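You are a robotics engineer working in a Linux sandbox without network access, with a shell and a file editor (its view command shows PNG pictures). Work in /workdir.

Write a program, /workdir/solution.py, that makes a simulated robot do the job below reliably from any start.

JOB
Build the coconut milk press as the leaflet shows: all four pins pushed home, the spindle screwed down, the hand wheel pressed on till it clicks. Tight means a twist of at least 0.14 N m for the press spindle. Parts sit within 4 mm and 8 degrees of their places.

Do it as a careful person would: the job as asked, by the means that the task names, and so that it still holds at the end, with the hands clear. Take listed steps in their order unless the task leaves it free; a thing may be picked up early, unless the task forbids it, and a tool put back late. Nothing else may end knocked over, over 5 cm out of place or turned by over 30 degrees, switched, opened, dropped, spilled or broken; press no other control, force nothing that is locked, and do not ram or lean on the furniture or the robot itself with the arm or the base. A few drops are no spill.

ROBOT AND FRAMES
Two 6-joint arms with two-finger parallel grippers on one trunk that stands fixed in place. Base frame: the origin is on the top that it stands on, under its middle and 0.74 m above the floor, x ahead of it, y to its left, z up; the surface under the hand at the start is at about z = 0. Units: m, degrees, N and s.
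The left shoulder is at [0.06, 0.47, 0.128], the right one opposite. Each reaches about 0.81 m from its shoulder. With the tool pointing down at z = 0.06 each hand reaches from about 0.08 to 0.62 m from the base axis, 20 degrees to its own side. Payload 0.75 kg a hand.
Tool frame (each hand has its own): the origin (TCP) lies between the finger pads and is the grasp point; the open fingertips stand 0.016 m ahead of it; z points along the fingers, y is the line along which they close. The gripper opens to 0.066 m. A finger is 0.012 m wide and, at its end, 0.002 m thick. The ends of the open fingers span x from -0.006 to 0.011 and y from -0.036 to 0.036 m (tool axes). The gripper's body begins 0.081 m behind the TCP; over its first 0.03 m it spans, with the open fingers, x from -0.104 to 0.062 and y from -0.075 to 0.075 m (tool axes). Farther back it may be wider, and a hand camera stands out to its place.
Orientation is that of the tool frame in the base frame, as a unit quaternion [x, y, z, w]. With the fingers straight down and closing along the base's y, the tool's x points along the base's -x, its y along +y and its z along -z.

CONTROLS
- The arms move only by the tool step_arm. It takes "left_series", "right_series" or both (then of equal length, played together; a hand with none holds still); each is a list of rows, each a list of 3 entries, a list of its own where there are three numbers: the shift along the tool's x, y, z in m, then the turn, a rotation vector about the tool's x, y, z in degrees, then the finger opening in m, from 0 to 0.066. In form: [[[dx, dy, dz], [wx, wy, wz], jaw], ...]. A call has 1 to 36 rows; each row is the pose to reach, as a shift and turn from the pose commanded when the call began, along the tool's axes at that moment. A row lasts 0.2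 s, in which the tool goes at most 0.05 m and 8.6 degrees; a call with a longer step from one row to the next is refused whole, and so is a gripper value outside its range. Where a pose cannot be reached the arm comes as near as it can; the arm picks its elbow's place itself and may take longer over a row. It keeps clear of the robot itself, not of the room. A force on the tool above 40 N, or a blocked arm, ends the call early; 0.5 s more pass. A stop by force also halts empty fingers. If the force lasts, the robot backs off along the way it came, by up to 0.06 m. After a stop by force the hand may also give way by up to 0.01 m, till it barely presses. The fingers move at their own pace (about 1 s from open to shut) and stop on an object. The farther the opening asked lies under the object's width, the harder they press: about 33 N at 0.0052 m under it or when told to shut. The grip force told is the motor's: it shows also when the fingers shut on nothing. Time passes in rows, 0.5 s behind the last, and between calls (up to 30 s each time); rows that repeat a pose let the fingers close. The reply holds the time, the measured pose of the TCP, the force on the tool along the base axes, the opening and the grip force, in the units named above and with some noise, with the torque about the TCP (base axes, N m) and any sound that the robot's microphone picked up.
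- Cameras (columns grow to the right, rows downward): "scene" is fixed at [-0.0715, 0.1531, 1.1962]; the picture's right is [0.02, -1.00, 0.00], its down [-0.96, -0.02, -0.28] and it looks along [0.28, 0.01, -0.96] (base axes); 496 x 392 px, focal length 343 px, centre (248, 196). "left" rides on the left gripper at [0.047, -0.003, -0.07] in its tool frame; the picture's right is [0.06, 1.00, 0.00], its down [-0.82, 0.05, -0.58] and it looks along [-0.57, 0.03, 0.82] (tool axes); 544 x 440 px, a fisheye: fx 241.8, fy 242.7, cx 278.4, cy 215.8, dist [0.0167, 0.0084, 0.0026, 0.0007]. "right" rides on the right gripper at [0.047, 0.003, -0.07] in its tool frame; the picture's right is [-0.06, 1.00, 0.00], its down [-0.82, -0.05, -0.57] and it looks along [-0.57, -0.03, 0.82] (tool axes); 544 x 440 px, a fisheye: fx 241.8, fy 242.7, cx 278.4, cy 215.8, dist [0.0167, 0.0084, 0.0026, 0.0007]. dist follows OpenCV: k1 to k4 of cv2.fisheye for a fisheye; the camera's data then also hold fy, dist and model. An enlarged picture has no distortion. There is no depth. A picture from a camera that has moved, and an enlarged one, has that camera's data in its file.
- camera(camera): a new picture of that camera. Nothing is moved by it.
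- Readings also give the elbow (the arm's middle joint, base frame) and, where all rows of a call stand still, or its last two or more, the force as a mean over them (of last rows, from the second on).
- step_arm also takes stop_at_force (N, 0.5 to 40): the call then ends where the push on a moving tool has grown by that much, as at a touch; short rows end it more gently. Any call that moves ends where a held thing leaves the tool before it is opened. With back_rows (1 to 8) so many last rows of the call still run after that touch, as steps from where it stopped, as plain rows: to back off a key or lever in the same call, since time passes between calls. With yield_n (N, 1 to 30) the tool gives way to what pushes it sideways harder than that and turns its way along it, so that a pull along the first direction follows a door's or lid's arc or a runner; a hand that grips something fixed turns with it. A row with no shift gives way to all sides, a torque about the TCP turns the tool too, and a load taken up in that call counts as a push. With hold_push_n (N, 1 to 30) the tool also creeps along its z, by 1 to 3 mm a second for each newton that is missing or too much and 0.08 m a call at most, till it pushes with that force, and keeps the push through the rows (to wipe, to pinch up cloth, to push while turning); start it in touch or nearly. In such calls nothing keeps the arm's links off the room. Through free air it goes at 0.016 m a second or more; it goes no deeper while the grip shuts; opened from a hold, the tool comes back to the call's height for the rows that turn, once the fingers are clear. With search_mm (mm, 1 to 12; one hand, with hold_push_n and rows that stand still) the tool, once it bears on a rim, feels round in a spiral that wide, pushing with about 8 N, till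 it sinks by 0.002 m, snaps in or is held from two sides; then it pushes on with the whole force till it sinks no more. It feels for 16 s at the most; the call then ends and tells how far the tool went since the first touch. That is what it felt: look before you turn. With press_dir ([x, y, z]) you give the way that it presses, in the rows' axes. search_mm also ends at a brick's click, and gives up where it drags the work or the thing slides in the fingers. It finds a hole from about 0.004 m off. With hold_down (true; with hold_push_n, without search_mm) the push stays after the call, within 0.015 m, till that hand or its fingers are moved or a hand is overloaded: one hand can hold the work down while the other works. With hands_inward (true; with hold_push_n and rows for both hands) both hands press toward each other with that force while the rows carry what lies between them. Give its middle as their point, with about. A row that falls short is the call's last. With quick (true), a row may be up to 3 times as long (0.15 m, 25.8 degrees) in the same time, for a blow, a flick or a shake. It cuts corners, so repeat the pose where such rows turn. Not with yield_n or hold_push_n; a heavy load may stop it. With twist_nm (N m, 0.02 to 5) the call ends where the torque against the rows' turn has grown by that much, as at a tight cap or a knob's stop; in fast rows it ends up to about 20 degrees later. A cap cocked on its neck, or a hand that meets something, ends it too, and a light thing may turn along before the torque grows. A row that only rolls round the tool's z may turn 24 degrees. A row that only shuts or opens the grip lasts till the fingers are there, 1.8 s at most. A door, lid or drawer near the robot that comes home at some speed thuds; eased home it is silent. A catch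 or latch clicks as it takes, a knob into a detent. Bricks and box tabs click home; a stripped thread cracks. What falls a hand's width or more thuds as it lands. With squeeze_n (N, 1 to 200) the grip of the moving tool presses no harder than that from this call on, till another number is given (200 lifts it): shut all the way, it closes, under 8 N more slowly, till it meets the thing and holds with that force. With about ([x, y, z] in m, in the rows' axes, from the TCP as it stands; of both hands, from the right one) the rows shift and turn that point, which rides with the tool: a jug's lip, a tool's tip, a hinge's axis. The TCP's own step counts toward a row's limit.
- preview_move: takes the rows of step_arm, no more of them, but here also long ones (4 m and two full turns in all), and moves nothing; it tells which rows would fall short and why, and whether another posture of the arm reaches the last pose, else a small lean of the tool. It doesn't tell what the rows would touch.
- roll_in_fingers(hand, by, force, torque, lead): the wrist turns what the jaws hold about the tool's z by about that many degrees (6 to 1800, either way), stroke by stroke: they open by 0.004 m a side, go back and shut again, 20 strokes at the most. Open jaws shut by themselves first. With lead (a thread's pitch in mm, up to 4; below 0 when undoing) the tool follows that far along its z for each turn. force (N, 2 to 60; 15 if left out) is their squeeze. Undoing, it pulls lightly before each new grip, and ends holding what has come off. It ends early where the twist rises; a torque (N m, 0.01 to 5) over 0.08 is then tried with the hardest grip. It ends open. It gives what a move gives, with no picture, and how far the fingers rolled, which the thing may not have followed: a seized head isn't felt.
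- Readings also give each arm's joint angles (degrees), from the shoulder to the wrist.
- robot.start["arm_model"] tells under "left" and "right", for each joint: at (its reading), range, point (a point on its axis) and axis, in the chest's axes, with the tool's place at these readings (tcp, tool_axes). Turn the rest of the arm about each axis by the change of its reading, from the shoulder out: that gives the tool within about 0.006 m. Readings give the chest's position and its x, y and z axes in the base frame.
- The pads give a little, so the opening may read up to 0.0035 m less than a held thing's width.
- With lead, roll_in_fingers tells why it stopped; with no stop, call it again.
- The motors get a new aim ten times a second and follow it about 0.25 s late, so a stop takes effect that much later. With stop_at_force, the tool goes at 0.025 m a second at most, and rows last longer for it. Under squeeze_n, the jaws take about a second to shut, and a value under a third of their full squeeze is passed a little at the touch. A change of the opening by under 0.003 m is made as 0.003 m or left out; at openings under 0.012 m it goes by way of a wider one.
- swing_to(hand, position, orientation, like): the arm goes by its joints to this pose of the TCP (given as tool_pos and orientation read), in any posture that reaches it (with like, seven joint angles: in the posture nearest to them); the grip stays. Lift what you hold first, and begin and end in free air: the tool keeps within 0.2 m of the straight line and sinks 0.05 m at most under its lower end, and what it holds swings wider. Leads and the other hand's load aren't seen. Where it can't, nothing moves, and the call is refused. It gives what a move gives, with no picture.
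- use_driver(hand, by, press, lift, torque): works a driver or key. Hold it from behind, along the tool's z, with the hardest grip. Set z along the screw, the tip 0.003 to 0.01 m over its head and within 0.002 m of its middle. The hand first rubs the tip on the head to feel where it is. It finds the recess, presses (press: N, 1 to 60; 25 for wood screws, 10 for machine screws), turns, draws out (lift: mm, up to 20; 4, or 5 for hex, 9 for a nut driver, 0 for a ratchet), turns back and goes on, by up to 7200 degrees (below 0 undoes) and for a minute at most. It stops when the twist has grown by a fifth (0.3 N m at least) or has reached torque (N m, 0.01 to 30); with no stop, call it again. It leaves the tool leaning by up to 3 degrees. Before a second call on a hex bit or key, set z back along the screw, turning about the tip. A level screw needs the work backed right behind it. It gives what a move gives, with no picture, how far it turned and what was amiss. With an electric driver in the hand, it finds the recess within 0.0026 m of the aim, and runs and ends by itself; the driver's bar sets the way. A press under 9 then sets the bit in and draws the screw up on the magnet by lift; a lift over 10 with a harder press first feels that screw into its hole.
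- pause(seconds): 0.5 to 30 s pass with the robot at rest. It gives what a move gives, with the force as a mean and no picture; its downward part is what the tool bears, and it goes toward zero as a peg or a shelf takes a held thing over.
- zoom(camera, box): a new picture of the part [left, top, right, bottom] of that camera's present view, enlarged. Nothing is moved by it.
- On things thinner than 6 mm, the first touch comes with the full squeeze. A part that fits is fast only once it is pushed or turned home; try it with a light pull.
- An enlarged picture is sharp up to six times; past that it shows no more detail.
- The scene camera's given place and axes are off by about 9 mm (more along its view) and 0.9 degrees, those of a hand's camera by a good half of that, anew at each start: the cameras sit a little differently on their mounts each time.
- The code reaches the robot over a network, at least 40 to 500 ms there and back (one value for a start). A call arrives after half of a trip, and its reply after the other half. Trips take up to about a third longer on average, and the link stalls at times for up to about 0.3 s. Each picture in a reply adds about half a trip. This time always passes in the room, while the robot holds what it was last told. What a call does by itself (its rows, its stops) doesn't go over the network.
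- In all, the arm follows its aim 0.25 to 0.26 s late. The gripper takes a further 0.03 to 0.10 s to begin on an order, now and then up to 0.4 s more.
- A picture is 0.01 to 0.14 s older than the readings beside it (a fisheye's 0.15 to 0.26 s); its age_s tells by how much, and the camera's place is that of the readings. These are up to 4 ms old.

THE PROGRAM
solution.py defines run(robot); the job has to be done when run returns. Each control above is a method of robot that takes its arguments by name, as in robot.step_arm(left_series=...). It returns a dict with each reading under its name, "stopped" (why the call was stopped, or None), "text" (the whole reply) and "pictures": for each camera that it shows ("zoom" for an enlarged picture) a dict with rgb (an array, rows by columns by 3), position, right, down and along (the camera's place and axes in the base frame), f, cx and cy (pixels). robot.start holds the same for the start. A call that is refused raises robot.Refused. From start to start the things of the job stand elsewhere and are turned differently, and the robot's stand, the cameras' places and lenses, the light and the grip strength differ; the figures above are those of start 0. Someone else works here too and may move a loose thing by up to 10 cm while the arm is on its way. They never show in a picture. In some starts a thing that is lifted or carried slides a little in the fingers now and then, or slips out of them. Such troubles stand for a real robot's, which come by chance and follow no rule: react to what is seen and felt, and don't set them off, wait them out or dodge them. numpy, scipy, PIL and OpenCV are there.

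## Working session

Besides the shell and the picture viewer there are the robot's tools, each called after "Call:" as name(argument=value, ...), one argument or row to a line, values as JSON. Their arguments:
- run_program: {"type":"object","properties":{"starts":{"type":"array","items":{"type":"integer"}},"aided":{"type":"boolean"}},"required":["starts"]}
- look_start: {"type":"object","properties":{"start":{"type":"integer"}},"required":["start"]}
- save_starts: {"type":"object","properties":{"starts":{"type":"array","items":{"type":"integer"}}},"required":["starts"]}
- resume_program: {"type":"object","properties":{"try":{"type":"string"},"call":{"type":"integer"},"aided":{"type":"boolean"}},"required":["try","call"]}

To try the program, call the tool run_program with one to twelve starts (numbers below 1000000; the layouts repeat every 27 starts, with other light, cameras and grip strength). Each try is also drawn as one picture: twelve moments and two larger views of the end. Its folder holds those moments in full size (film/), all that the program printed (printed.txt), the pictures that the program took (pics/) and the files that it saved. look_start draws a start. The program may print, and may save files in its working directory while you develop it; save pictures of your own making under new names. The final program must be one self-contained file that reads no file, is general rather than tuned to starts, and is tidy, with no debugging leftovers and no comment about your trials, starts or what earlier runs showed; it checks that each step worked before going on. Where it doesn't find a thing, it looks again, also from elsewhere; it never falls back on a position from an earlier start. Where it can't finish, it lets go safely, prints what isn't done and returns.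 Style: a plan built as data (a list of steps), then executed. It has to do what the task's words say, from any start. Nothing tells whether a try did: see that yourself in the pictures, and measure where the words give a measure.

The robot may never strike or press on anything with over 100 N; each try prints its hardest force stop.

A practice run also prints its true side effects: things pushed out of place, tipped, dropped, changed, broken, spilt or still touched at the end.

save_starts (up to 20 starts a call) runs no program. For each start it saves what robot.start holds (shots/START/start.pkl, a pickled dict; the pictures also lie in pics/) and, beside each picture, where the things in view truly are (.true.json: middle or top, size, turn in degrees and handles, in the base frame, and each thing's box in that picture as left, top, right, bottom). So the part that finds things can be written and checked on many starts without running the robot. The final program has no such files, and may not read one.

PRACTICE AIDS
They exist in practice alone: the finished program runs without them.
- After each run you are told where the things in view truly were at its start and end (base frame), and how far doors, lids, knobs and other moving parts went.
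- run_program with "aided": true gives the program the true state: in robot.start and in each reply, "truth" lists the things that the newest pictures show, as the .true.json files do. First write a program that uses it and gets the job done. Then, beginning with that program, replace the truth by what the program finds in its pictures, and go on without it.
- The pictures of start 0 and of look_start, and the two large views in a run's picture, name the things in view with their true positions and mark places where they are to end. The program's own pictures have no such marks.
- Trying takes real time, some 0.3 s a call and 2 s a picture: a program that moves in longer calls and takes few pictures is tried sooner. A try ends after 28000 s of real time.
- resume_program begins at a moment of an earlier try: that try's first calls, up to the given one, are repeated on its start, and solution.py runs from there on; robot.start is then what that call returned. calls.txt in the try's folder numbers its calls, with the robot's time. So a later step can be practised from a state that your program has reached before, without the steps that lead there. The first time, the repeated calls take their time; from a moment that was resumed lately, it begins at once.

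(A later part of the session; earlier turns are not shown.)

```bash
cd /workdir; cat src/g_motion.py src/h_kinds.py
```

```text
# ---------------------------------------------------------------- moving an arm

OPEN = 0.066
SAG = np.array([0, 0.18, 0.095, 0.53, 0.1, 0])
DRAG, DRAG_LOAD = np.array([0.11, 0.4, 0.4, 0.11, 0.2, 0.17]), np.array([0, 0.085, 0, 0, 0, 0])
SOFTNESS = np.array([0.33, 0.21, 0.13, 0.67, 0.37, 0.7])


class Trouble(Exception):
    """A step didn't go as planned."""


class Link:
    """Calls the robot and hands each reply's readings to the belief."""

    def __init__(self, robot, belief):
        self.robot, self.belief = robot, belief
        self.note(robot.start)

    def note(self, reply):
        self.reply = reply
        for hand in SIDE:
            self.belief.read(hand, read_joints(reply, hand))
        return reply

    def call(self, name, **arguments):
        return self.note(getattr(self.robot, name)(**arguments))


class Arm:
    """Moves an arm's true joints and tool, making up for its sag and friction."""

    def __init__(self, link, hand):
        self.link, self.belief, self.hand = link, link.belief, hand
        self.jaw, self.load = OPEN, np.zeros(6)
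        self.learnt, self.way = np.zeros((2, 6)), np.zeros(6)
        self.aim, self.sure = tool_at(hand, self.order(self.q, self.way)), False

    @property
    def q(self):
        return self.belief.wrist(self.hand)[0]

    @property
    def pose(self):
        return self.belief.pose(self.hand)

    @property
    def width(self):
        return self.link.reply[self.hand + '_width']

    def order(self, q, way, wrench=0.0):
        """The joint aim that holds the true joints at q, coming this way and pushing with this wrench."""
        weight = weight_torque(self.hand, q)
        lag = way * (DRAG + DRAG_LOAD * np.abs(weight)) + ((1 - way) * self.learnt[0] + (1 + way) * self.learnt[1]) / 2
        push = SOFTNESS * (levers(self.hand, q).T @ (self.load + wrench))
        return q - self.belief.error(self.hand, q) - SAG * weight + lag + push

    def solve(self, pose):
        return posture(self.hand, inv(self.belief.value[self.hand, 'mount']) @ pose @ inv(self.belief.value[self.hand]))

    def send(self, orders, **options):
        """Plays joint aims as rows, with more rows where a step is too long."""
        poses = [self.aim]
        for pose in tool_at(self.hand, np.array(orders)):
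            start, (metres, degrees) = poses[-1], gap(poses[-1], pose)
            count = int(max(metres / 0.048, degrees / 8.3)) + 1
            poses += [blend(start, pose, (k + 1) / count) for k in range(count)]
        for first in range(1, len(poses), 36):
            steps = [untwist(inv(self.aim) @ pose) for pose in poses[first:first + 36]]
            rows = [[step[:3].tolist(), np.degrees(step[3:]).tolist(), float(self.jaw)] for step in steps]
            self.play(rows, **options)
            self.aim = poses[first + len(rows) - 1]

    def play(self, rows, **options):
        reply = self.link.call('step_arm', **{self.hand + '_series': rows}, **options)
        if reply['stopped']:
            self.aim, self.sure = read_tool(reply, self.hand), False
            raise Trouble('the %s arm was stopped: %s' % (self.hand, reply['stopped']))

    def swing(self, q):
        """Goes to a posture by the joints, after which the aim is known exactly."""
        aim = tool_at(self.hand, self.order(q, np.zeros(6)))
        self.link.call('swing_to', hand=self.hand, position=aim[:3, 3].tolist(),
                       orientation=Rotation.from_matrix(aim[:3, :3]).as_quat().tolist(), like=np.insert(q, 2, 0).tolist())
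        self.aim, self.sure = aim, True

    def follow(self, path, wrench=0.0, **options):
        """Runs through postures, a row each, and eases the joints at the end so that they don't creep on."""
        path = np.vstack([self.q, path])
        orders = []
        for before, q in zip(path, path[1:]):
            self.way = np.tanh((q - before) / 0.03)
            orders.append(self.order(q, self.way, wrench))
        self.send(orders + orders[-1:] * 2 + [self.order(path[-1], 0.3 * self.way, wrench)], **options)

    def travel(self, way):
        """Straight joint moves from one posture to the next, each eased in and out."""
        path = []
        for start, end in zip(way, way[1:]):
            count = int(max(joint_length(self.hand, start, end) / 0.026, np.abs(end - start).max() / 5.5)) + 2
            path += [start + (end - start) * (1 - np.cos(np.pi * (k + 1) / count)) / 2 for k in range(count)]
        self.follow(np.array(path))

    def line(self, pose, pace=0.015, wrench=0.0):
        """A straight move that slows down toward its end; `pace` is the metres of a row."""
        start, (metres, degrees) = self.pose, gap(self.pose, pose)
        count = int(max(metres / pace, degrees / 5)) + 1
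        parts = np.sin(np.arange(1, count + 1) / count * np.pi / 2)
        path = self.solve(np.array([blend(start, pose, part) for part in parts]))
        if leeway(path).min() < -5:
            raise Trouble('the %s arm cannot reach that far' % self.hand)
        self.follow(path, wrench)

    def stir(self, pose, way, radius, force):
        """Presses along `way` while the tool goes once round a small circle about the pose."""
        u = unit(np.cross(way, (0.3, 0.9, 0.2)))
        rounds = [radius * (u * np.cos(a) + np.cross(way, u) * np.sin(a)) for a in np.radians(np.arange(0, 400, 36))]
        self.follow(self.solve(np.array([frame(None, off) @ pose for off in rounds + [np.zeros(3)]])), np.r_[way * force, 0, 0, 0])

    def nudge(self, pose, point, wrench=0.0):
        """One correcting move, by as few joints as will bring the point (tool frame) to its place."""
        now, q = self.pose, self.q
        slope = np.radians(adjoint(frame(None, -now[:3, :3] @ point)) @ levers(self.hand, q))
        weights = np.r_[1, 1, 0.6, 0.05, 0.05, 0.05] / MM
        miss = np.r_[carry(pose, point) - carry(now, point), rotvec(pose[:3, :3] @ now[:3, :3].T)] * weights
        slope = slope * weights[:, None]
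        steps = SUBSETS * np.linalg.solve(SUBSETS[:, :, None] * (slope.T @ slope) * SUBSETS[:, None] + 0.05 * np.eye(6),
                                          (SUBSETS * (slope.T @ miss))[..., None])[..., 0]
        noise = SUBSETS @ ((slope ** 2).sum(0) * 0.05 ** 2)
        step = steps[(((steps @ slope.T - miss) ** 2).sum(1) + noise).argmin()]
        way = np.sign(step)
        self.send([self.order(q + step, way, wrench)] * 3 + [self.order(q + step, 0.3 * way, wrench)])
        return way, q + step - self.q

    def learn(self, way, short):
        for side, moved in enumerate((way < -0.5, way > 0.5)):
            self.learnt[side] += moved * np.clip(0.6 * short, -0.4, 0.4)

    def settle(self, pose, point=np.zeros(3), tolerance=0.5 * MM, tries=10):
        """Corrects the tool in free air till a point that rides with it lies at its place."""
        for k in range(tries):
            miss = (carry(pose, point) - carry(self.pose, point)) * (1, 1, 0.5)
            if norm(miss) < tolerance * (1 + 0.1 * k) and gap(pose, self.pose)[1] < 1.0 + 0.1 * k:
                return k
            self.learn(*self.nudge(pose, point))
        return tries

    def grip(self, jaw, **options):
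        self.jaw = jaw
        self.play([[[0, 0, 0], [0, 0, 0], float(jaw)]] * 3, **options)

    def relax(self):
        """Lets the joints rest where they are, pressing on nothing."""
        self.send([self.order(self.q, np.zeros(6))] * 2)


SUBSETS = (np.arange(64)[:, None] >> np.arange(6) & 1).astype(float)


# ---------------------------------------------------------------- looking

def fisheye(lens, xy):
    radius = np.linalg.norm(xy, axis=-1, keepdims=True) + 1e-9
    theta = np.arctan(radius)
    bent = theta * (1 + sum(k * theta ** (2 * i + 2) for i, k in enumerate(lens['dist'])))
    return xy * bent / radius * (lens['f'], lens['fy']) + (lens['cx'], lens['cy'])


class Eyes:
    """Takes enlarged pictures of chosen places."""

    def __init__(self, link):
        self.link, self.belief = link, link.belief
        self.lenses = link.robot.start['pictures']
        self.given = {hand: inv(read_tool(link.reply, hand)) @ read_camera(self.lenses[hand]) for hand in SIDE}
        self.given['scene'] = read_camera(self.lenses['scene'])
        for camera in self.given:
            self.doubt_camera(camera)

    def doubt_camera(self, camera):
        name = camera, 'camera'
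        cov = doubt(np.array([4, 4, 8]), 0.6) if camera in SIDE else doubt(np.array([9, 9, 18]), 1.0)
        self.belief.put(name, self.belief.value.get(name, self.given[camera]), cov, camera if camera in SIDE else None)

    def pose(self, camera):
        return self.belief.pose((camera, 'camera'))

    def zoom(self, camera, box):
        height, width = self.lenses[camera]['rgb'].shape[:2]
        box = np.clip(np.round(box), 0, (width, height) * 2).astype(int)
        if min(box[2:] - box[:2]) < 12:
            return None
        picture = self.link.robot.zoom(camera=camera, box=box.tolist())['pictures']['zoom']
        if camera in SIDE:
            self.belief.read(camera, posture(camera, read_camera(picture) @ inv(self.given[camera])))
        view = View(picture['rgb'], picture['f'], (picture['cx'] - 0.5, picture['cy'] - 0.5), camera)
        view.readings = dict(self.belief.readings)
        view.widths = {hand: self.link.reply[hand + '_width'] for hand in SIDE}
        return view

    def look(self, camera, points, margin):
        """A picture that holds the points (base frame) with a margin in metres, as far as the camera sees them."""
        local = carry(inv(self.pose(camera)), points)
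        depth = np.maximum(local[:, 2:], 0.02)
        xy, lens = local[:, :2] / depth, self.lenses[camera]
        low, high = np.clip([(xy - margin / depth).min(0), (xy + margin / depth).max(0)], -1.5, 1.5)
        if camera not in SIDE:
            half = max((high - low) / (2.53, 2)) * np.array([1.265, 1])
            corners = ((low + high) / 2 + [-half, half]) * lens['f'] + (lens['cx'], lens['cy'])
            return self.zoom(camera, corners.ravel())
        half = max(max(high - low) / 2, 0.17)
        corners = fisheye(lens, (low + high) / 2 + half * np.array([(-1, -1), (1, -1), (1, 1), (-1, 1)]))
        return self.zoom(camera, [corners[[0, 3], 0].max(), corners[:2, 1].max(), corners[1:3, 0].min(), corners[2:, 1].min()])

    def panorama(self, points, detail=1.1 * MM):
        """The scene camera's view of the points, put together from enlarged pictures."""
        lens, local = self.lenses['scene'], carry(inv(self.pose('scene')), points)
        size, centre = np.array(lens['rgb'].shape[1::-1]), np.array([lens['cx'], lens['cy']])
        pixels = local[:, :2] / local[:, 2:] * lens['f'] + centre
        pixels = pixels[((pixels > 0) & (pixels < size)).all(1)]
        tile = np.round(size * min(detail * lens['f'] / np.median(local[:, 2]), 1))
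        low, high = np.maximum(pixels.min(0) - 4, 0), np.minimum(pixels.max(0) + 4, size)
        scale = size[0] / tile[0]
        rgb = np.zeros((*((high - low) * scale).astype(int)[::-1], 3), np.uint8)
        focal, middle = lens['f'] * scale, (centre - low) * scale - 0.5
        starts = [np.linspace(a, max(a, b - t), int(np.ceil((b - a) / (t - 3)))) for a, b, t in zip(low, high, tile)]
        for corner in np.minimum([(u, v) for u in starts[0] for v in starts[1]], size - tile):
            if (np.abs(pixels - corner - tile / 2) < tile / 2).all(1).any():
                part = self.zoom('scene', np.r_[corner, corner + tile])
                warp = np.c_[np.eye(2) * focal / part.focal, middle - part.centre * focal / part.focal]
                cv2.warpAffine(part.rgb, warp, rgb.shape[1::-1], rgb, borderMode=cv2.BORDER_TRANSPARENT)
        view = View(rgb, focal, middle, 'scene')
        view.readings, view.widths = part.readings, part.widths
        return view


# ---------------------------------------------------------------- how each part lies and is held

DOWN = np.diag([-1.0, 1, -1, 1])
PAD = np.array([0, 0, 9]) * MM
ALL_ROUND = np.array([turn(EZ, yaw) for yaw in range(0, 360, 15)])
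HALF_ROUND = ALL_ROUND[::12]
SLIGHT = (0, 10, 20, 30, 40, 50)


def pinches(y, z, tilts, turns, shy=0.0):
    """Tool poses whose pads close along y on a point of a part, tilted from its -z about y, for each turn."""
    tilts = sorted({sign * tilt for tilt in tilts for sign in (-1, 1)})
    return np.array([spin @ shift(0, y * MM, z * MM) @ turn(EY, tilt) @ DOWN @ flip @ frame(None, -PAD - shy * MM * EZ)
                     for spin in turns for tilt in tilts for flip in HALF_ROUND])


def lying(shape, rotation):
    """The shape's pose on the bench, turned like this, with its middle over the origin."""
    x, y, _ = carry(rotation, shape.middle)
    return shift(-x, -y, -carry(rotation, shape.corners)[:, 2].min()) @ rotation


class Kind:
    """A sort of part: the turns that leave it the same, its resting poses and its grasps (mm between the pads)."""

    def __init__(self, name, shape, turns, rests, grasps=None, width=0.0, spare=0.0, least=0.32):
        self.name, self.shape, self.turns, self.grasps, self.least = name, shape, turns, grasps, least
        self.rests = [lying(shape, rest) for rest in rests]
        self.width, self.jaw = width * MM, min((width + 2 * spare) * MM, OPEN)
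        self.round = len(turns) == len(ALL_ROUND)
        self.skin = np.pad(shape.skin(), ((0, 0), (0, 1)))
        if self.round:
            flat = grasps.reshape(len(grasps), -1) * np.tile([1, 1, 1, 30], 4)
            self.turned = [cKDTree(flat).query((spin @ grasps).reshape(flat.shape) * np.tile([1, 1, 1, 30], 4))[1] for spin in turns]

    def period(self, pose):
        """The least turn about the upright after which it looks the same in this pose; 1 if every turn will do."""
        if self.round:
            return 1 if abs(pose[2, 2]) > 0.99 else 360
        return 360 // sum((pose @ like @ inv(pose))[2, 2] > 0.99 for like in self.turns)

    def alike(self, pose, other):
        there = self.nearest(other, pose)
        return gap(pose, there)[1] < 25 and norm(carry(pose, self.shape.middle) - carry(there, self.shape.middle)) < 0.014

    def resting_doubt(self, pose, millimetres, degrees):
        """The covariance of a pose that is unsure only in how it is shifted and turned on the bench."""
        link = adjoint(inv(pose) @ frame(None, carry(pose, self.shape.middle)))
        degrees = 0.01 if self.period(pose) == 1 else degrees
        return link @ doubt(np.array([millimetres, millimetres, 0.3]), np.array([0.1, 0.1, degrees])) @ link.T

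    def levelling(self, pose):
        """The turn about its axis that brings a round part's y level, if it lies."""
        if self.round and abs(pose[2, 2]) < 0.9:
            return turn(EZ, heading(-pose[2, :2]))
        return np.eye(4)

    def nearest(self, goal, pose):
        """That one of the goal's like poses to which the part has to turn least."""
        if self.round:
            return frame(swing(pose[:3, 2], goal[:3, 2]) @ pose[:3, :3], goal[:3, 3])
        return min(goal @ self.turns, key=lambda like: gap(like, pose)[1])


STANDING, ON_SIDE = np.eye(4), turn(EY, 90)
END_FOR_END = np.concatenate([HALF_ROUND, HALF_ROUND @ shift(z=172 * MM) @ turn(EX, 180)])
KINDS = {kind.name: kind for kind in (
    Kind('cup', CUP, ALL_ROUND, [STANDING], pinches(0, 23, SLIGHT, ALL_ROUND[:12]), 52.5, 7),
    Kind('pan', PAN, ALL_ROUND[:1], [STANDING],
         pinches(50.45, 19, SLIGHT, np.delete(ALL_ROUND, range(4, 9), 0)), 3.1, 7),
    Kind('disc', DISC, ALL_ROUND, [STANDING], pinches(0, 23.5, SLIGHT, ALL_ROUND[:12]), 13, 9),
    Kind('sleeve', SLEEVE, ALL_ROUND, [STANDING], pinches(38, 50, SLIGHT, ALL_ROUND), 3, 7),
    Kind('plunger', PLUNGER, ALL_ROUND, [STANDING], pinches(0, 56, SLIGHT, ALL_ROUND[:12]), 28, 8),
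    Kind('upright', UPRIGHT, END_FOR_END, [STANDING, ON_SIDE, turn(EX, 90)],
         pinches(0, 120, SLIGHT + (60, 70), np.concatenate([END_FOR_END[::2], END_FOR_END[::2] @ turn(EZ, 90)])), 28, 10),
    Kind('beam', BEAM, HALF_ROUND, [STANDING], pinches(0, 18, SLIGHT[:4], [turn(EZ, 90)]), 50, 8),
    Kind('pin', PIN, ALL_ROUND, [turn(EY, 95.2)], pinches(0, 9, range(90, 146, 5), ALL_ROUND[:12], 3), 18, 4.5),
    Kind('spindle', SPINDLE, ALL_ROUND, [turn(EY, 80.6)], pinches(0, 64, range(0, 91, 10), ALL_ROUND[:12]), 29.6, 8, 0.25),
    Kind('wheel', WHEEL, ALL_ROUND[::3], [STANDING], pinches(0, 23, SLIGHT[:5], ALL_ROUND[:12:3]), 56, 5),
    Kind('base', BASE, ALL_ROUND[:1], [STANDING]),
    Kind('holder', HOLDER, ALL_ROUND[:1], [STANDING]),
    Kind('rest', REST, ALL_ROUND[:1], [STANDING]),
    Kind('leaflet', LEAFLET, ALL_ROUND[:1], [turn(EY, 26)]))}
KINDS['pin'].rests.insert(0, shift(-38 * MM, 0, 14 * MM) @ ON_SIDE)
```

```bash
cd /workdir; cat src/i_find.py src/j_bench.py
```

```text
# ---------------------------------------------------------------- finding things anywhere on the bench

NEAR_CORNER, FAR_CORNER = np.array([-0.02, -0.56]), np.array([0.74, 0.8])


def bench_grid(step):
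    x, y = np.meshgrid(*[np.arange(a, b, step) for a, b in zip(NEAR_CORNER, FAR_CORNER)], indexing='ij')
    return np.stack([x, y, 0 * x], -1)


def hue(rgb):
    return np.log((rgb[..., ::2] + 6) / (rgb[..., 1:2] + 6))


def tints(rgb):
    """How well each pixel's colour suits each material, with the bench's colour taken as the white balance."""
    smooth = cv2.GaussianBlur(rgb.astype(np.float32), (0, 0), 1.0)
    hues, known = hue(smooth), hue(COLOURS).astype(np.float32)
    usual, level = known[TABLE], COLOURS[TABLE].mean()
    for reach in (0.22, 0.12):
        alike = np.linalg.norm(hues[::4, ::4] - usual, axis=2) < reach
        if alike.any():
            usual, level = np.median(hues[::4, ::4][alike], axis=0), np.median(smooth[::4, ::4][alike])
    hues, brightness = hues - usual + known[TABLE], smooth.mean(2) / level
    widths = 0.13 + 0.22 * np.linalg.norm(known, axis=1)
    widths[[TABLE, STEEL]] = 0.13, 0.22
    fits = np.dstack([np.exp(-0.5 * ((hues - known[k]) ** 2).sum(2) / widths[k] ** 2) for k in range(FINGER)])
    fits[..., WHITE] *= brightness > 1.1
    fits[..., BLACK] *= brightness < 1.1
    return fits


class Stencil:
    """A resting shape's outline from one direction, and the materials beside it, as points round the shape."""

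    made = {}

    def __init__(self, shape, rest, height, bearing, detail):
        camera = frame(None, carry(rest, shape.middle)) @ turn(EZ, bearing) @ turn(EY, -90 - height) @ shift(z=-1.0)
        view = View(np.zeros((2, 2, 3), np.uint8), 1 / detail, (200, 200), None)
        view.size, self.bearing = np.array([400, 400]), bearing
        outline = Outline(view, camera, shape, rest, [], 3.0)
        points, across = carry(rest, outline.points), outline.normals @ camera[:3, :2].T
        i = evenly(outline.weight, 72)
        self.points, self.tangents = points[i], np.cross(across[i], camera[:3, 2])
        self.change, self.trust = outline.change[i] * outline.trust[i, None], outline.trust[i]
        spots = np.vstack([points + side * 2.2 * detail * across for side in (-1, 1)])
        stuff = render(camera[:3, 3], unit(spots - camera[:3, 3]), [(shape, rest)])[1]
        i = np.r_[evenly((stuff != TABLE) * np.where(stuff == STEEL, 0.1, 1), 16), evenly(stuff == TABLE, 16)]
        self.spots, self.stuff = spots[i], stuff[i]

    @classmethod
    def facing(cls, kind, rest, yaw, sight, detail):
        """The stencil for a line of sight, and the turn that lays it on the bench."""
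        period, bearing = kind.period(rest), heading(sight) - yaw
        key = (kind.name, id(rest), 8 * round((90 - angle(sight, EZ)) / 8), 15 * round(bearing / 15) % period, round(np.log2(detail)))
        if key not in cls.made:
            cls.made[key] = cls(kind.shape, rest, *key[2:4], detail)
        return cls.made[key], hinge(True, yaw + period * round((bearing - key[3]) / period))


def evenly(weights, count):
    """Indices spread evenly over weighted items."""
    return np.searchsorted(np.cumsum(weights) / np.sum(weights), (np.arange(count) * 0.618 + 0.3) % 1)


class Finder:
    """Searches one picture for resting things, leaving out what known bodies cover."""

    def __init__(self, view, camera, bodies):
        self.view, self.camera, self.bodies, self.scaled = view, camera, [], {}
        self.tints, self.covered = tints(view.rgb), (view.rgb.max(2) == 0).astype(np.uint8)
        self.bare, self.index = self.tints[..., TABLE] > 0.5, np.arange(self.covered.size).reshape(self.covered.shape)
        for body in bodies:
            self.cover(*body)

    def pixels(self, points):
        return self.view.project(carry(inv(self.camera), points))

    def cover(self, shape, pose, mask=True):
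        self.bodies.append((shape, pose))
        for piece in shape.pieces if mask else ():
            pixels = self.pixels(carry(pose, np.vstack([piece.low, piece.high])))
            if (carry(inv(self.camera) @ pose, piece.middle)[2] > 0.02):
                cv2.fillConvexPoly(self.covered, cv2.convexHull(np.clip(pixels, -1e5, 1e5).astype(np.int32)), 1)

    def features(self, scale):
        """For each pixel of a smaller picture: the colour's slopes, the edge's slant, and whether it is open to view."""
        if scale not in self.scaled:
            small = cv2.resize(self.view.rgb, None, fx=scale, fy=scale, interpolation=cv2.INTER_AREA)
            image = cv2.GaussianBlur(small.astype(np.float32), (0, 0), 0.7) @ OPPONENT.T
            slopes = np.concatenate([cv2.Sobel(image, -1, *order, scale=0.125) for order in ((1, 0), (0, 1))], 2)
            slopes /= np.sqrt((slopes ** 2).sum(2, keepdims=True) + 25)
            u, v = slopes[..., :3], slopes[..., 3:]
            self.scaled[scale] = np.dstack([slopes, (u * u - v * v).sum(2), 2 * (u * v).sum(2), np.ones_like(u[..., 0])])
        features = self.scaled[scale]
        hidden = cv2.resize(cv2.dilate(self.covered, np.ones((5, 5))), features.shape[1::-1], interpolation=cv2.INTER_NEAREST)
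        features = features * (1 - hidden[..., None])
        features[[0, -1]], features[:, [0, -1]] = 0, 0
        return features

    def read(self, image, scale, points):
        pixels = (self.view.project(points) + 0.5) * scale
        u, v = np.clip(pixels, 0, np.array(image.shape[1::-1]) - 1).astype(int).transpose(2, 0, 1)
        return image[v, u]

    def scores(self, features, scale, stencil, spin, places):
        """The places, of some neighbouring ones, where the stencil's colours fit, and how well it fits there."""
        seen, moves = inv(self.camera) @ spin, places @ self.camera[:3, :3]
        spots = moves[:, None] + carry(seen, stencil.spots)
        index = self.read(self.index, 1, spots)
        tint = np.where(self.covered.ravel()[index], 0.5, self.tints.reshape(-1, FINGER)[index, stencil.stuff])
        tint = np.minimum(tint[:, :16].mean(1) / 0.7, 1) * np.minimum(0.2 + tint[:, 16:].mean(1) / 0.7, 1)
        hopeful = np.flatnonzero(tint > 0.4)
        if not len(hopeful):
            return []
        points = carry(seen, stencil.points)
        middle = points + moves.mean(0)
        way = unit(self.view.project(middle + 1e-5 * stencil.tangents @ seen[:3, :3].T) - self.view.project(middle))
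        nx, ny, plain = -way[:, 1:], way[:, :1], 1 - 0.6 * stencil.trust[:, None]
        weights = np.c_[stencil.change * nx * 0.6, stencil.change * ny * 0.6, plain * (nx ** 2 - ny ** 2), plain * 2 * nx * ny]
        there = self.read(features, scale, moves[hopeful, None] + points)
        score = np.einsum('hnk,nk->h', there[..., :8], weights) / np.maximum(there[..., 8].sum(1), 0.7 * len(points)) * tint[hopeful]
        return [(score[i], tint[hopeful[i]], places[hopeful[i]]) for i in np.argsort(-score)[:6] if score[i] > 0.15]

    def guesses(self, kind, rest, count):
        """The best-fitting poses of a kind of thing that rests in one way."""
        eye, size = self.camera[:3, 3], kind.shape.radius
        detail = eye[2] / max(-self.camera[2, 2], 0.7) / self.view.focal
        scale = 2.0 ** min(np.round(2 * np.log2(detail / np.clip(size / 28, 1.5 * MM, 6 * MM))) / 2, 0)
        features, detail = self.features(scale), detail / scale
        places = bench_grid(1.6 * detail).reshape(-1, 3)
        pixels = self.pixels(places + carry(rest, kind.shape.middle))
        inside = self.view.holds(pixels)
        busy = cv2.blur((~self.bare & (self.covered == 0)).astype(np.float32), (int(1.4 * size / detail / scale),) * 2)
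        places = places[inside][busy[tuple(pixels[inside].astype(int).T[::-1])] > 0.1]
        cells = np.floor(places[:, :2] / (0.15 * eye[2] + 0.02)) @ (1, 100)
        found = []
        for group in [places[cells == cell] for cell in np.unique(cells)]:
            period = kind.period(rest)
            for yaw in np.linspace(0, period, int(np.ceil(period / np.degrees(3 * detail / size))), endpoint=False):
                stencil, spin = Stencil.facing(kind, rest, yaw, eye - group.mean(0), detail)
                found += [guess + (yaw,) for guess in self.scores(features, scale, stencil, spin, group)]
        poses, obstacles = [], Obstacles(self.bodies, floor=-1.0)
        for score, tint, place, yaw in sorted(found, key=lambda guess: -guess[0])[:600]:
            pose = frame(None, place) @ turn(EZ, yaw) @ rest
            if len(poses) < count and not any(kind.alike(pose, other[2]) for other in poses):
                poses += [(score, tint, pose)] * bool(obstacles.room(pose, kind.skin) > -0.012)
        return poses, detail

    def find(self, kind, rests, count=4):
        """Matches of the kind of thing, the best first."""
        matches = []
        for rest in rests:
            guesses, detail = self.guesses(kind, rest, count)
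            for score, tint, pose in guesses:
                if score > 0.6 * guesses[0][0]:
                    prior = kind.resting_doubt(pose, 1.5 * detail / MM, np.degrees(2.5 * detail / kind.shape.radius))
                    found = match(self.view, self.camera, kind.shape, pose, prior + doubt(0.7, 0.3), self.bodies)
                    found.score, found.tint = score, tint
                    matches.append(found)
        return sorted(matches, key=lambda found: -found.quality * found.tint - found.score)


# ---------------------------------------------------------------- the bench and what is on it

MATCH_NOISE = doubt(0.15, 0.05)


def tool_turned(yaw, tilt=0.0, roll=0.0):
    return turn(EZ, yaw) @ turn(EY, -tilt) @ DOWN @ turn(EZ, roll)


class Bench:
    """Knows where the things and the arms are, looks at them, and moves the arms between them."""

    def __init__(self, robot):
        self.belief = Belief()
        for hand in SIDE:
            self.belief.doubt_arm(hand)
        self.link = Link(robot, self.belief)
        self.arms = {hand: Arm(self.link, hand) for hand in SIDE}
        self.eyes = Eyes(self.link)
        self.things, self.clutter, self.floor = {}, None, 0.0
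        self.pose = self.belief.pose

    def note(self, name, kind, pose, cov):
        self.things[name] = kind
        self.belief.put(name, pose, cov)

    def forget(self, name):
        self.things.pop(name, None)

    def held(self, hand):
        return [name for name in self.things if self.belief.parent[name] == hand]

    def corners(self, name):
        return carry(self.pose(name), self.things[name].shape.corners)

    def bodies(self, but=()):
        return [(kind.shape, self.pose(name)) for name, kind in self.things.items() if name not in but]

    def arm_bodies(self, hand, width):
        frames = self.pose((hand, 'mount')) @ chain(hand, self.belief.wrist(hand)[0])
        return [(jaws(width), self.pose(hand)), (PALM, frames[6]), (FOREARM, frames[2]), (UPPER_ARM, frames[1])]

    def robot_bodies(self, view):
        bodies = [(TRUNK, np.eye(4))] + [(FOOT, frame(None, shoulder(hand) * (1, 1, 0))) for hand in SIDE]
        for hand in SIDE:
            bodies += self.arm_bodies(hand, view.widths[hand])[:1 if hand == view.camera else 4]
        return bodies

    def obstacles(self, hand, but=(), other_arm=True):
        bodies = self.bodies(list(but) + self.held(hand)) + [(TRUNK, np.eye(4))]
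        if other_arm:
            bodies += self.arm_bodies(OTHER[hand], OPEN)
        bodies += [(FOOT, frame(None, shoulder(h) * (1, 1, 0) - 0.02 * EZ)) for h in SIDE]
        return Obstacles(bodies, self.clutter, self.floor, self.pose((hand, 'mount')))

    def balls(self, hand):
        """The hand and what it holds."""
        held = [np.c_[carry(self.belief.value[name], self.things[name].skin[:, :3]), self.things[name].skin[:, 3]]
                for name in self.held(hand)]
        return np.vstack([hand_balls(max(self.arms[hand].jaw, self.arms[hand].width))] + held)

    # ---- looking

    def observe(self, view, name, jolt=None):
        """Matches a thing in a picture and takes that in; `jolt` is the covariance of a move that it may have made."""
        camera = view.camera, 'camera'
        if name in SIDE:
            shape, others, hidden, least = jaws(view.widths[name]), [], ROBOT, 0.5
        else:
            shape, least = self.things[name].shape, self.things[name].least
            others, hidden = self.bodies([name]) + self.robot_bodies(view), FINGER
        prior = self.belief.spread(name, camera) + MATCH_NOISE
        found, jolted = match(view, self.pose(camera), shape, self.pose(name), prior, others, hidden), False
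        if jolt is not None:
            other = match(view, self.pose(camera), shape, self.pose(name), prior + jolt, others, hidden)
            if other.quality > found.quality + 0.04 or found.surprise > 4.5:
                found, jolted = other, True
        good = found.quality >= least and found.surprise < 6.5
        seen(self, view, name, shape, others, hidden, found, good, jolted)  # dev
        if good:
            self.belief.loosen(name, jolt if jolted else 0)
            self.belief.take(name, camera, found, MATCH_NOISE)
        return good

    def picture(self, camera, name, margin=0.006):
        spread = self.belief.spread(name, (camera, 'camera'))
        return self.eyes.look(camera, self.corners(name), margin + 2.5 * np.sqrt(np.trace(spread[:3, :3])))

    def inspect(self, camera, name, jolt=None):
        view = self.picture(camera, name, 0.006 if jolt is None else 0.01)
        return view is not None and self.observe(view, name, jolt)

    # ---- going about

    def go(self, hand, goal, but=(), margin=0.022):
        """Takes the arm to a posture by a way that keeps clear of everything."""
        arm = self.arms[hand]
        if not arm.sure:
            arm.swing(arm.q)
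        way = find_way(hand, arm.q, goal, self.obstacles(hand, but), self.balls(hand), margin)
        if way is None:
            raise Trouble('the %s arm finds no clear way' % hand)
        log('go', hand, len(way), goal.round())  # dev
        arm.travel(way)

    def parking(self, hand):
        yaw = -90 * SIDE[hand]
        return posture(hand, frame(None, shoulder(hand) * (1, 1, 0)) @ turn(EZ, yaw) @ shift(0.24, 0, 0.33) @ DOWN)

    def park(self, hand):
        if np.abs(self.arms[hand].q - self.parking(hand)).max() > 6:
            self.go(hand, self.parking(hand))

    def viewpoints(self, hand, point, nearest, farthest, count=1500):
        """Postures with room round them from which the hand's camera sees the point clear of the fingers."""
        yaw = heading(point - shoulder(hand))
        turns = (hinge(True, yaw + DICE.uniform(-60, 60, count)) @ hinge(False, -DICE.uniform(-15, 60, count)) @ DOWN
                 @ hinge(True, DICE.normal(0, 70, count)))
        cameras = turns @ self.belief.value[hand, 'camera']
        sight = unit(cameras[:, :3, 2] - DICE.uniform(0.25, 0.5, (count, 1)) * cameras[:, :3, 1])
        turns[:, :3, 3] = point - DICE.uniform(nearest, farthest, (count, 1)) * sight - cameras[:, :3, 3]
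        cost = awkwardness(hand, turns, self.obstacles(hand, other_arm=False), self.balls(hand), 0.025)
        keep = np.isfinite(cost) & (sight[:, 2] < -0.5)
        return self.arms[hand].solve(turns[keep]), cost[keep]

    # ---- learning the arms' and cameras' errors

    def calibrate(self):
        """Each hand looks at its fingers and, from several postures, at the base."""
        views = [(self.picture('scene', 'base'), 'base')]
        self.observe(*views[0])
        for hand in SIDE:
            tips = carry(self.pose(hand), [(0, y, z) for y in (-0.045, 0.045) for z in (-0.015, 0.02)])
            views.append((self.eyes.look(hand, tips, 0.01), hand))
            self.observe(*views[-1])
            postures, cost = self.viewpoints(hand, carry(self.pose('base'), BASE.middle), 0.27, 0.42)
            postures = postures[np.argsort(cost)[:max(len(cost) * 2 // 3, 12)]]
            used, good = [], 0
            while good < 6:
                if len(used) >= min(len(postures), 12):
                    raise Trouble('the %s hand does not see the base well' % hand)
                apart = np.linalg.norm((postures[:, None] - np.array(used + [postures[0]])) * (2, 2, 2, 1, 1, 0.5), axis=2)
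                used.append(postures[apart.min(1).argmax()])
                self.go(hand, used[-1])
                view = self.picture(hand, 'base')
                if view is not None and self.observe(view, 'base'):
                    views.append((view, 'base'))
                    good += 1
            self.park(hand)
        for hand in SIDE:
            self.belief.doubt_arm(hand)
        for camera in self.eyes.given:
            self.eyes.doubt_camera(camera)
        base = self.pose('base')
        self.belief.put('base', shift(*base[:2, 3]) @ turn(EZ, heading(base[:3, 0])), FIXED_DOUBT)
        for view, name in views:
            for hand in SIDE:
                self.belief.read(hand, view.readings[hand])
            self.observe(view, name)
        self.link.note(self.link.reply)


FIXED_DOUBT = doubt(np.array([20, 20, 0.3]), np.array([0.03, 0.03, 2]))
```

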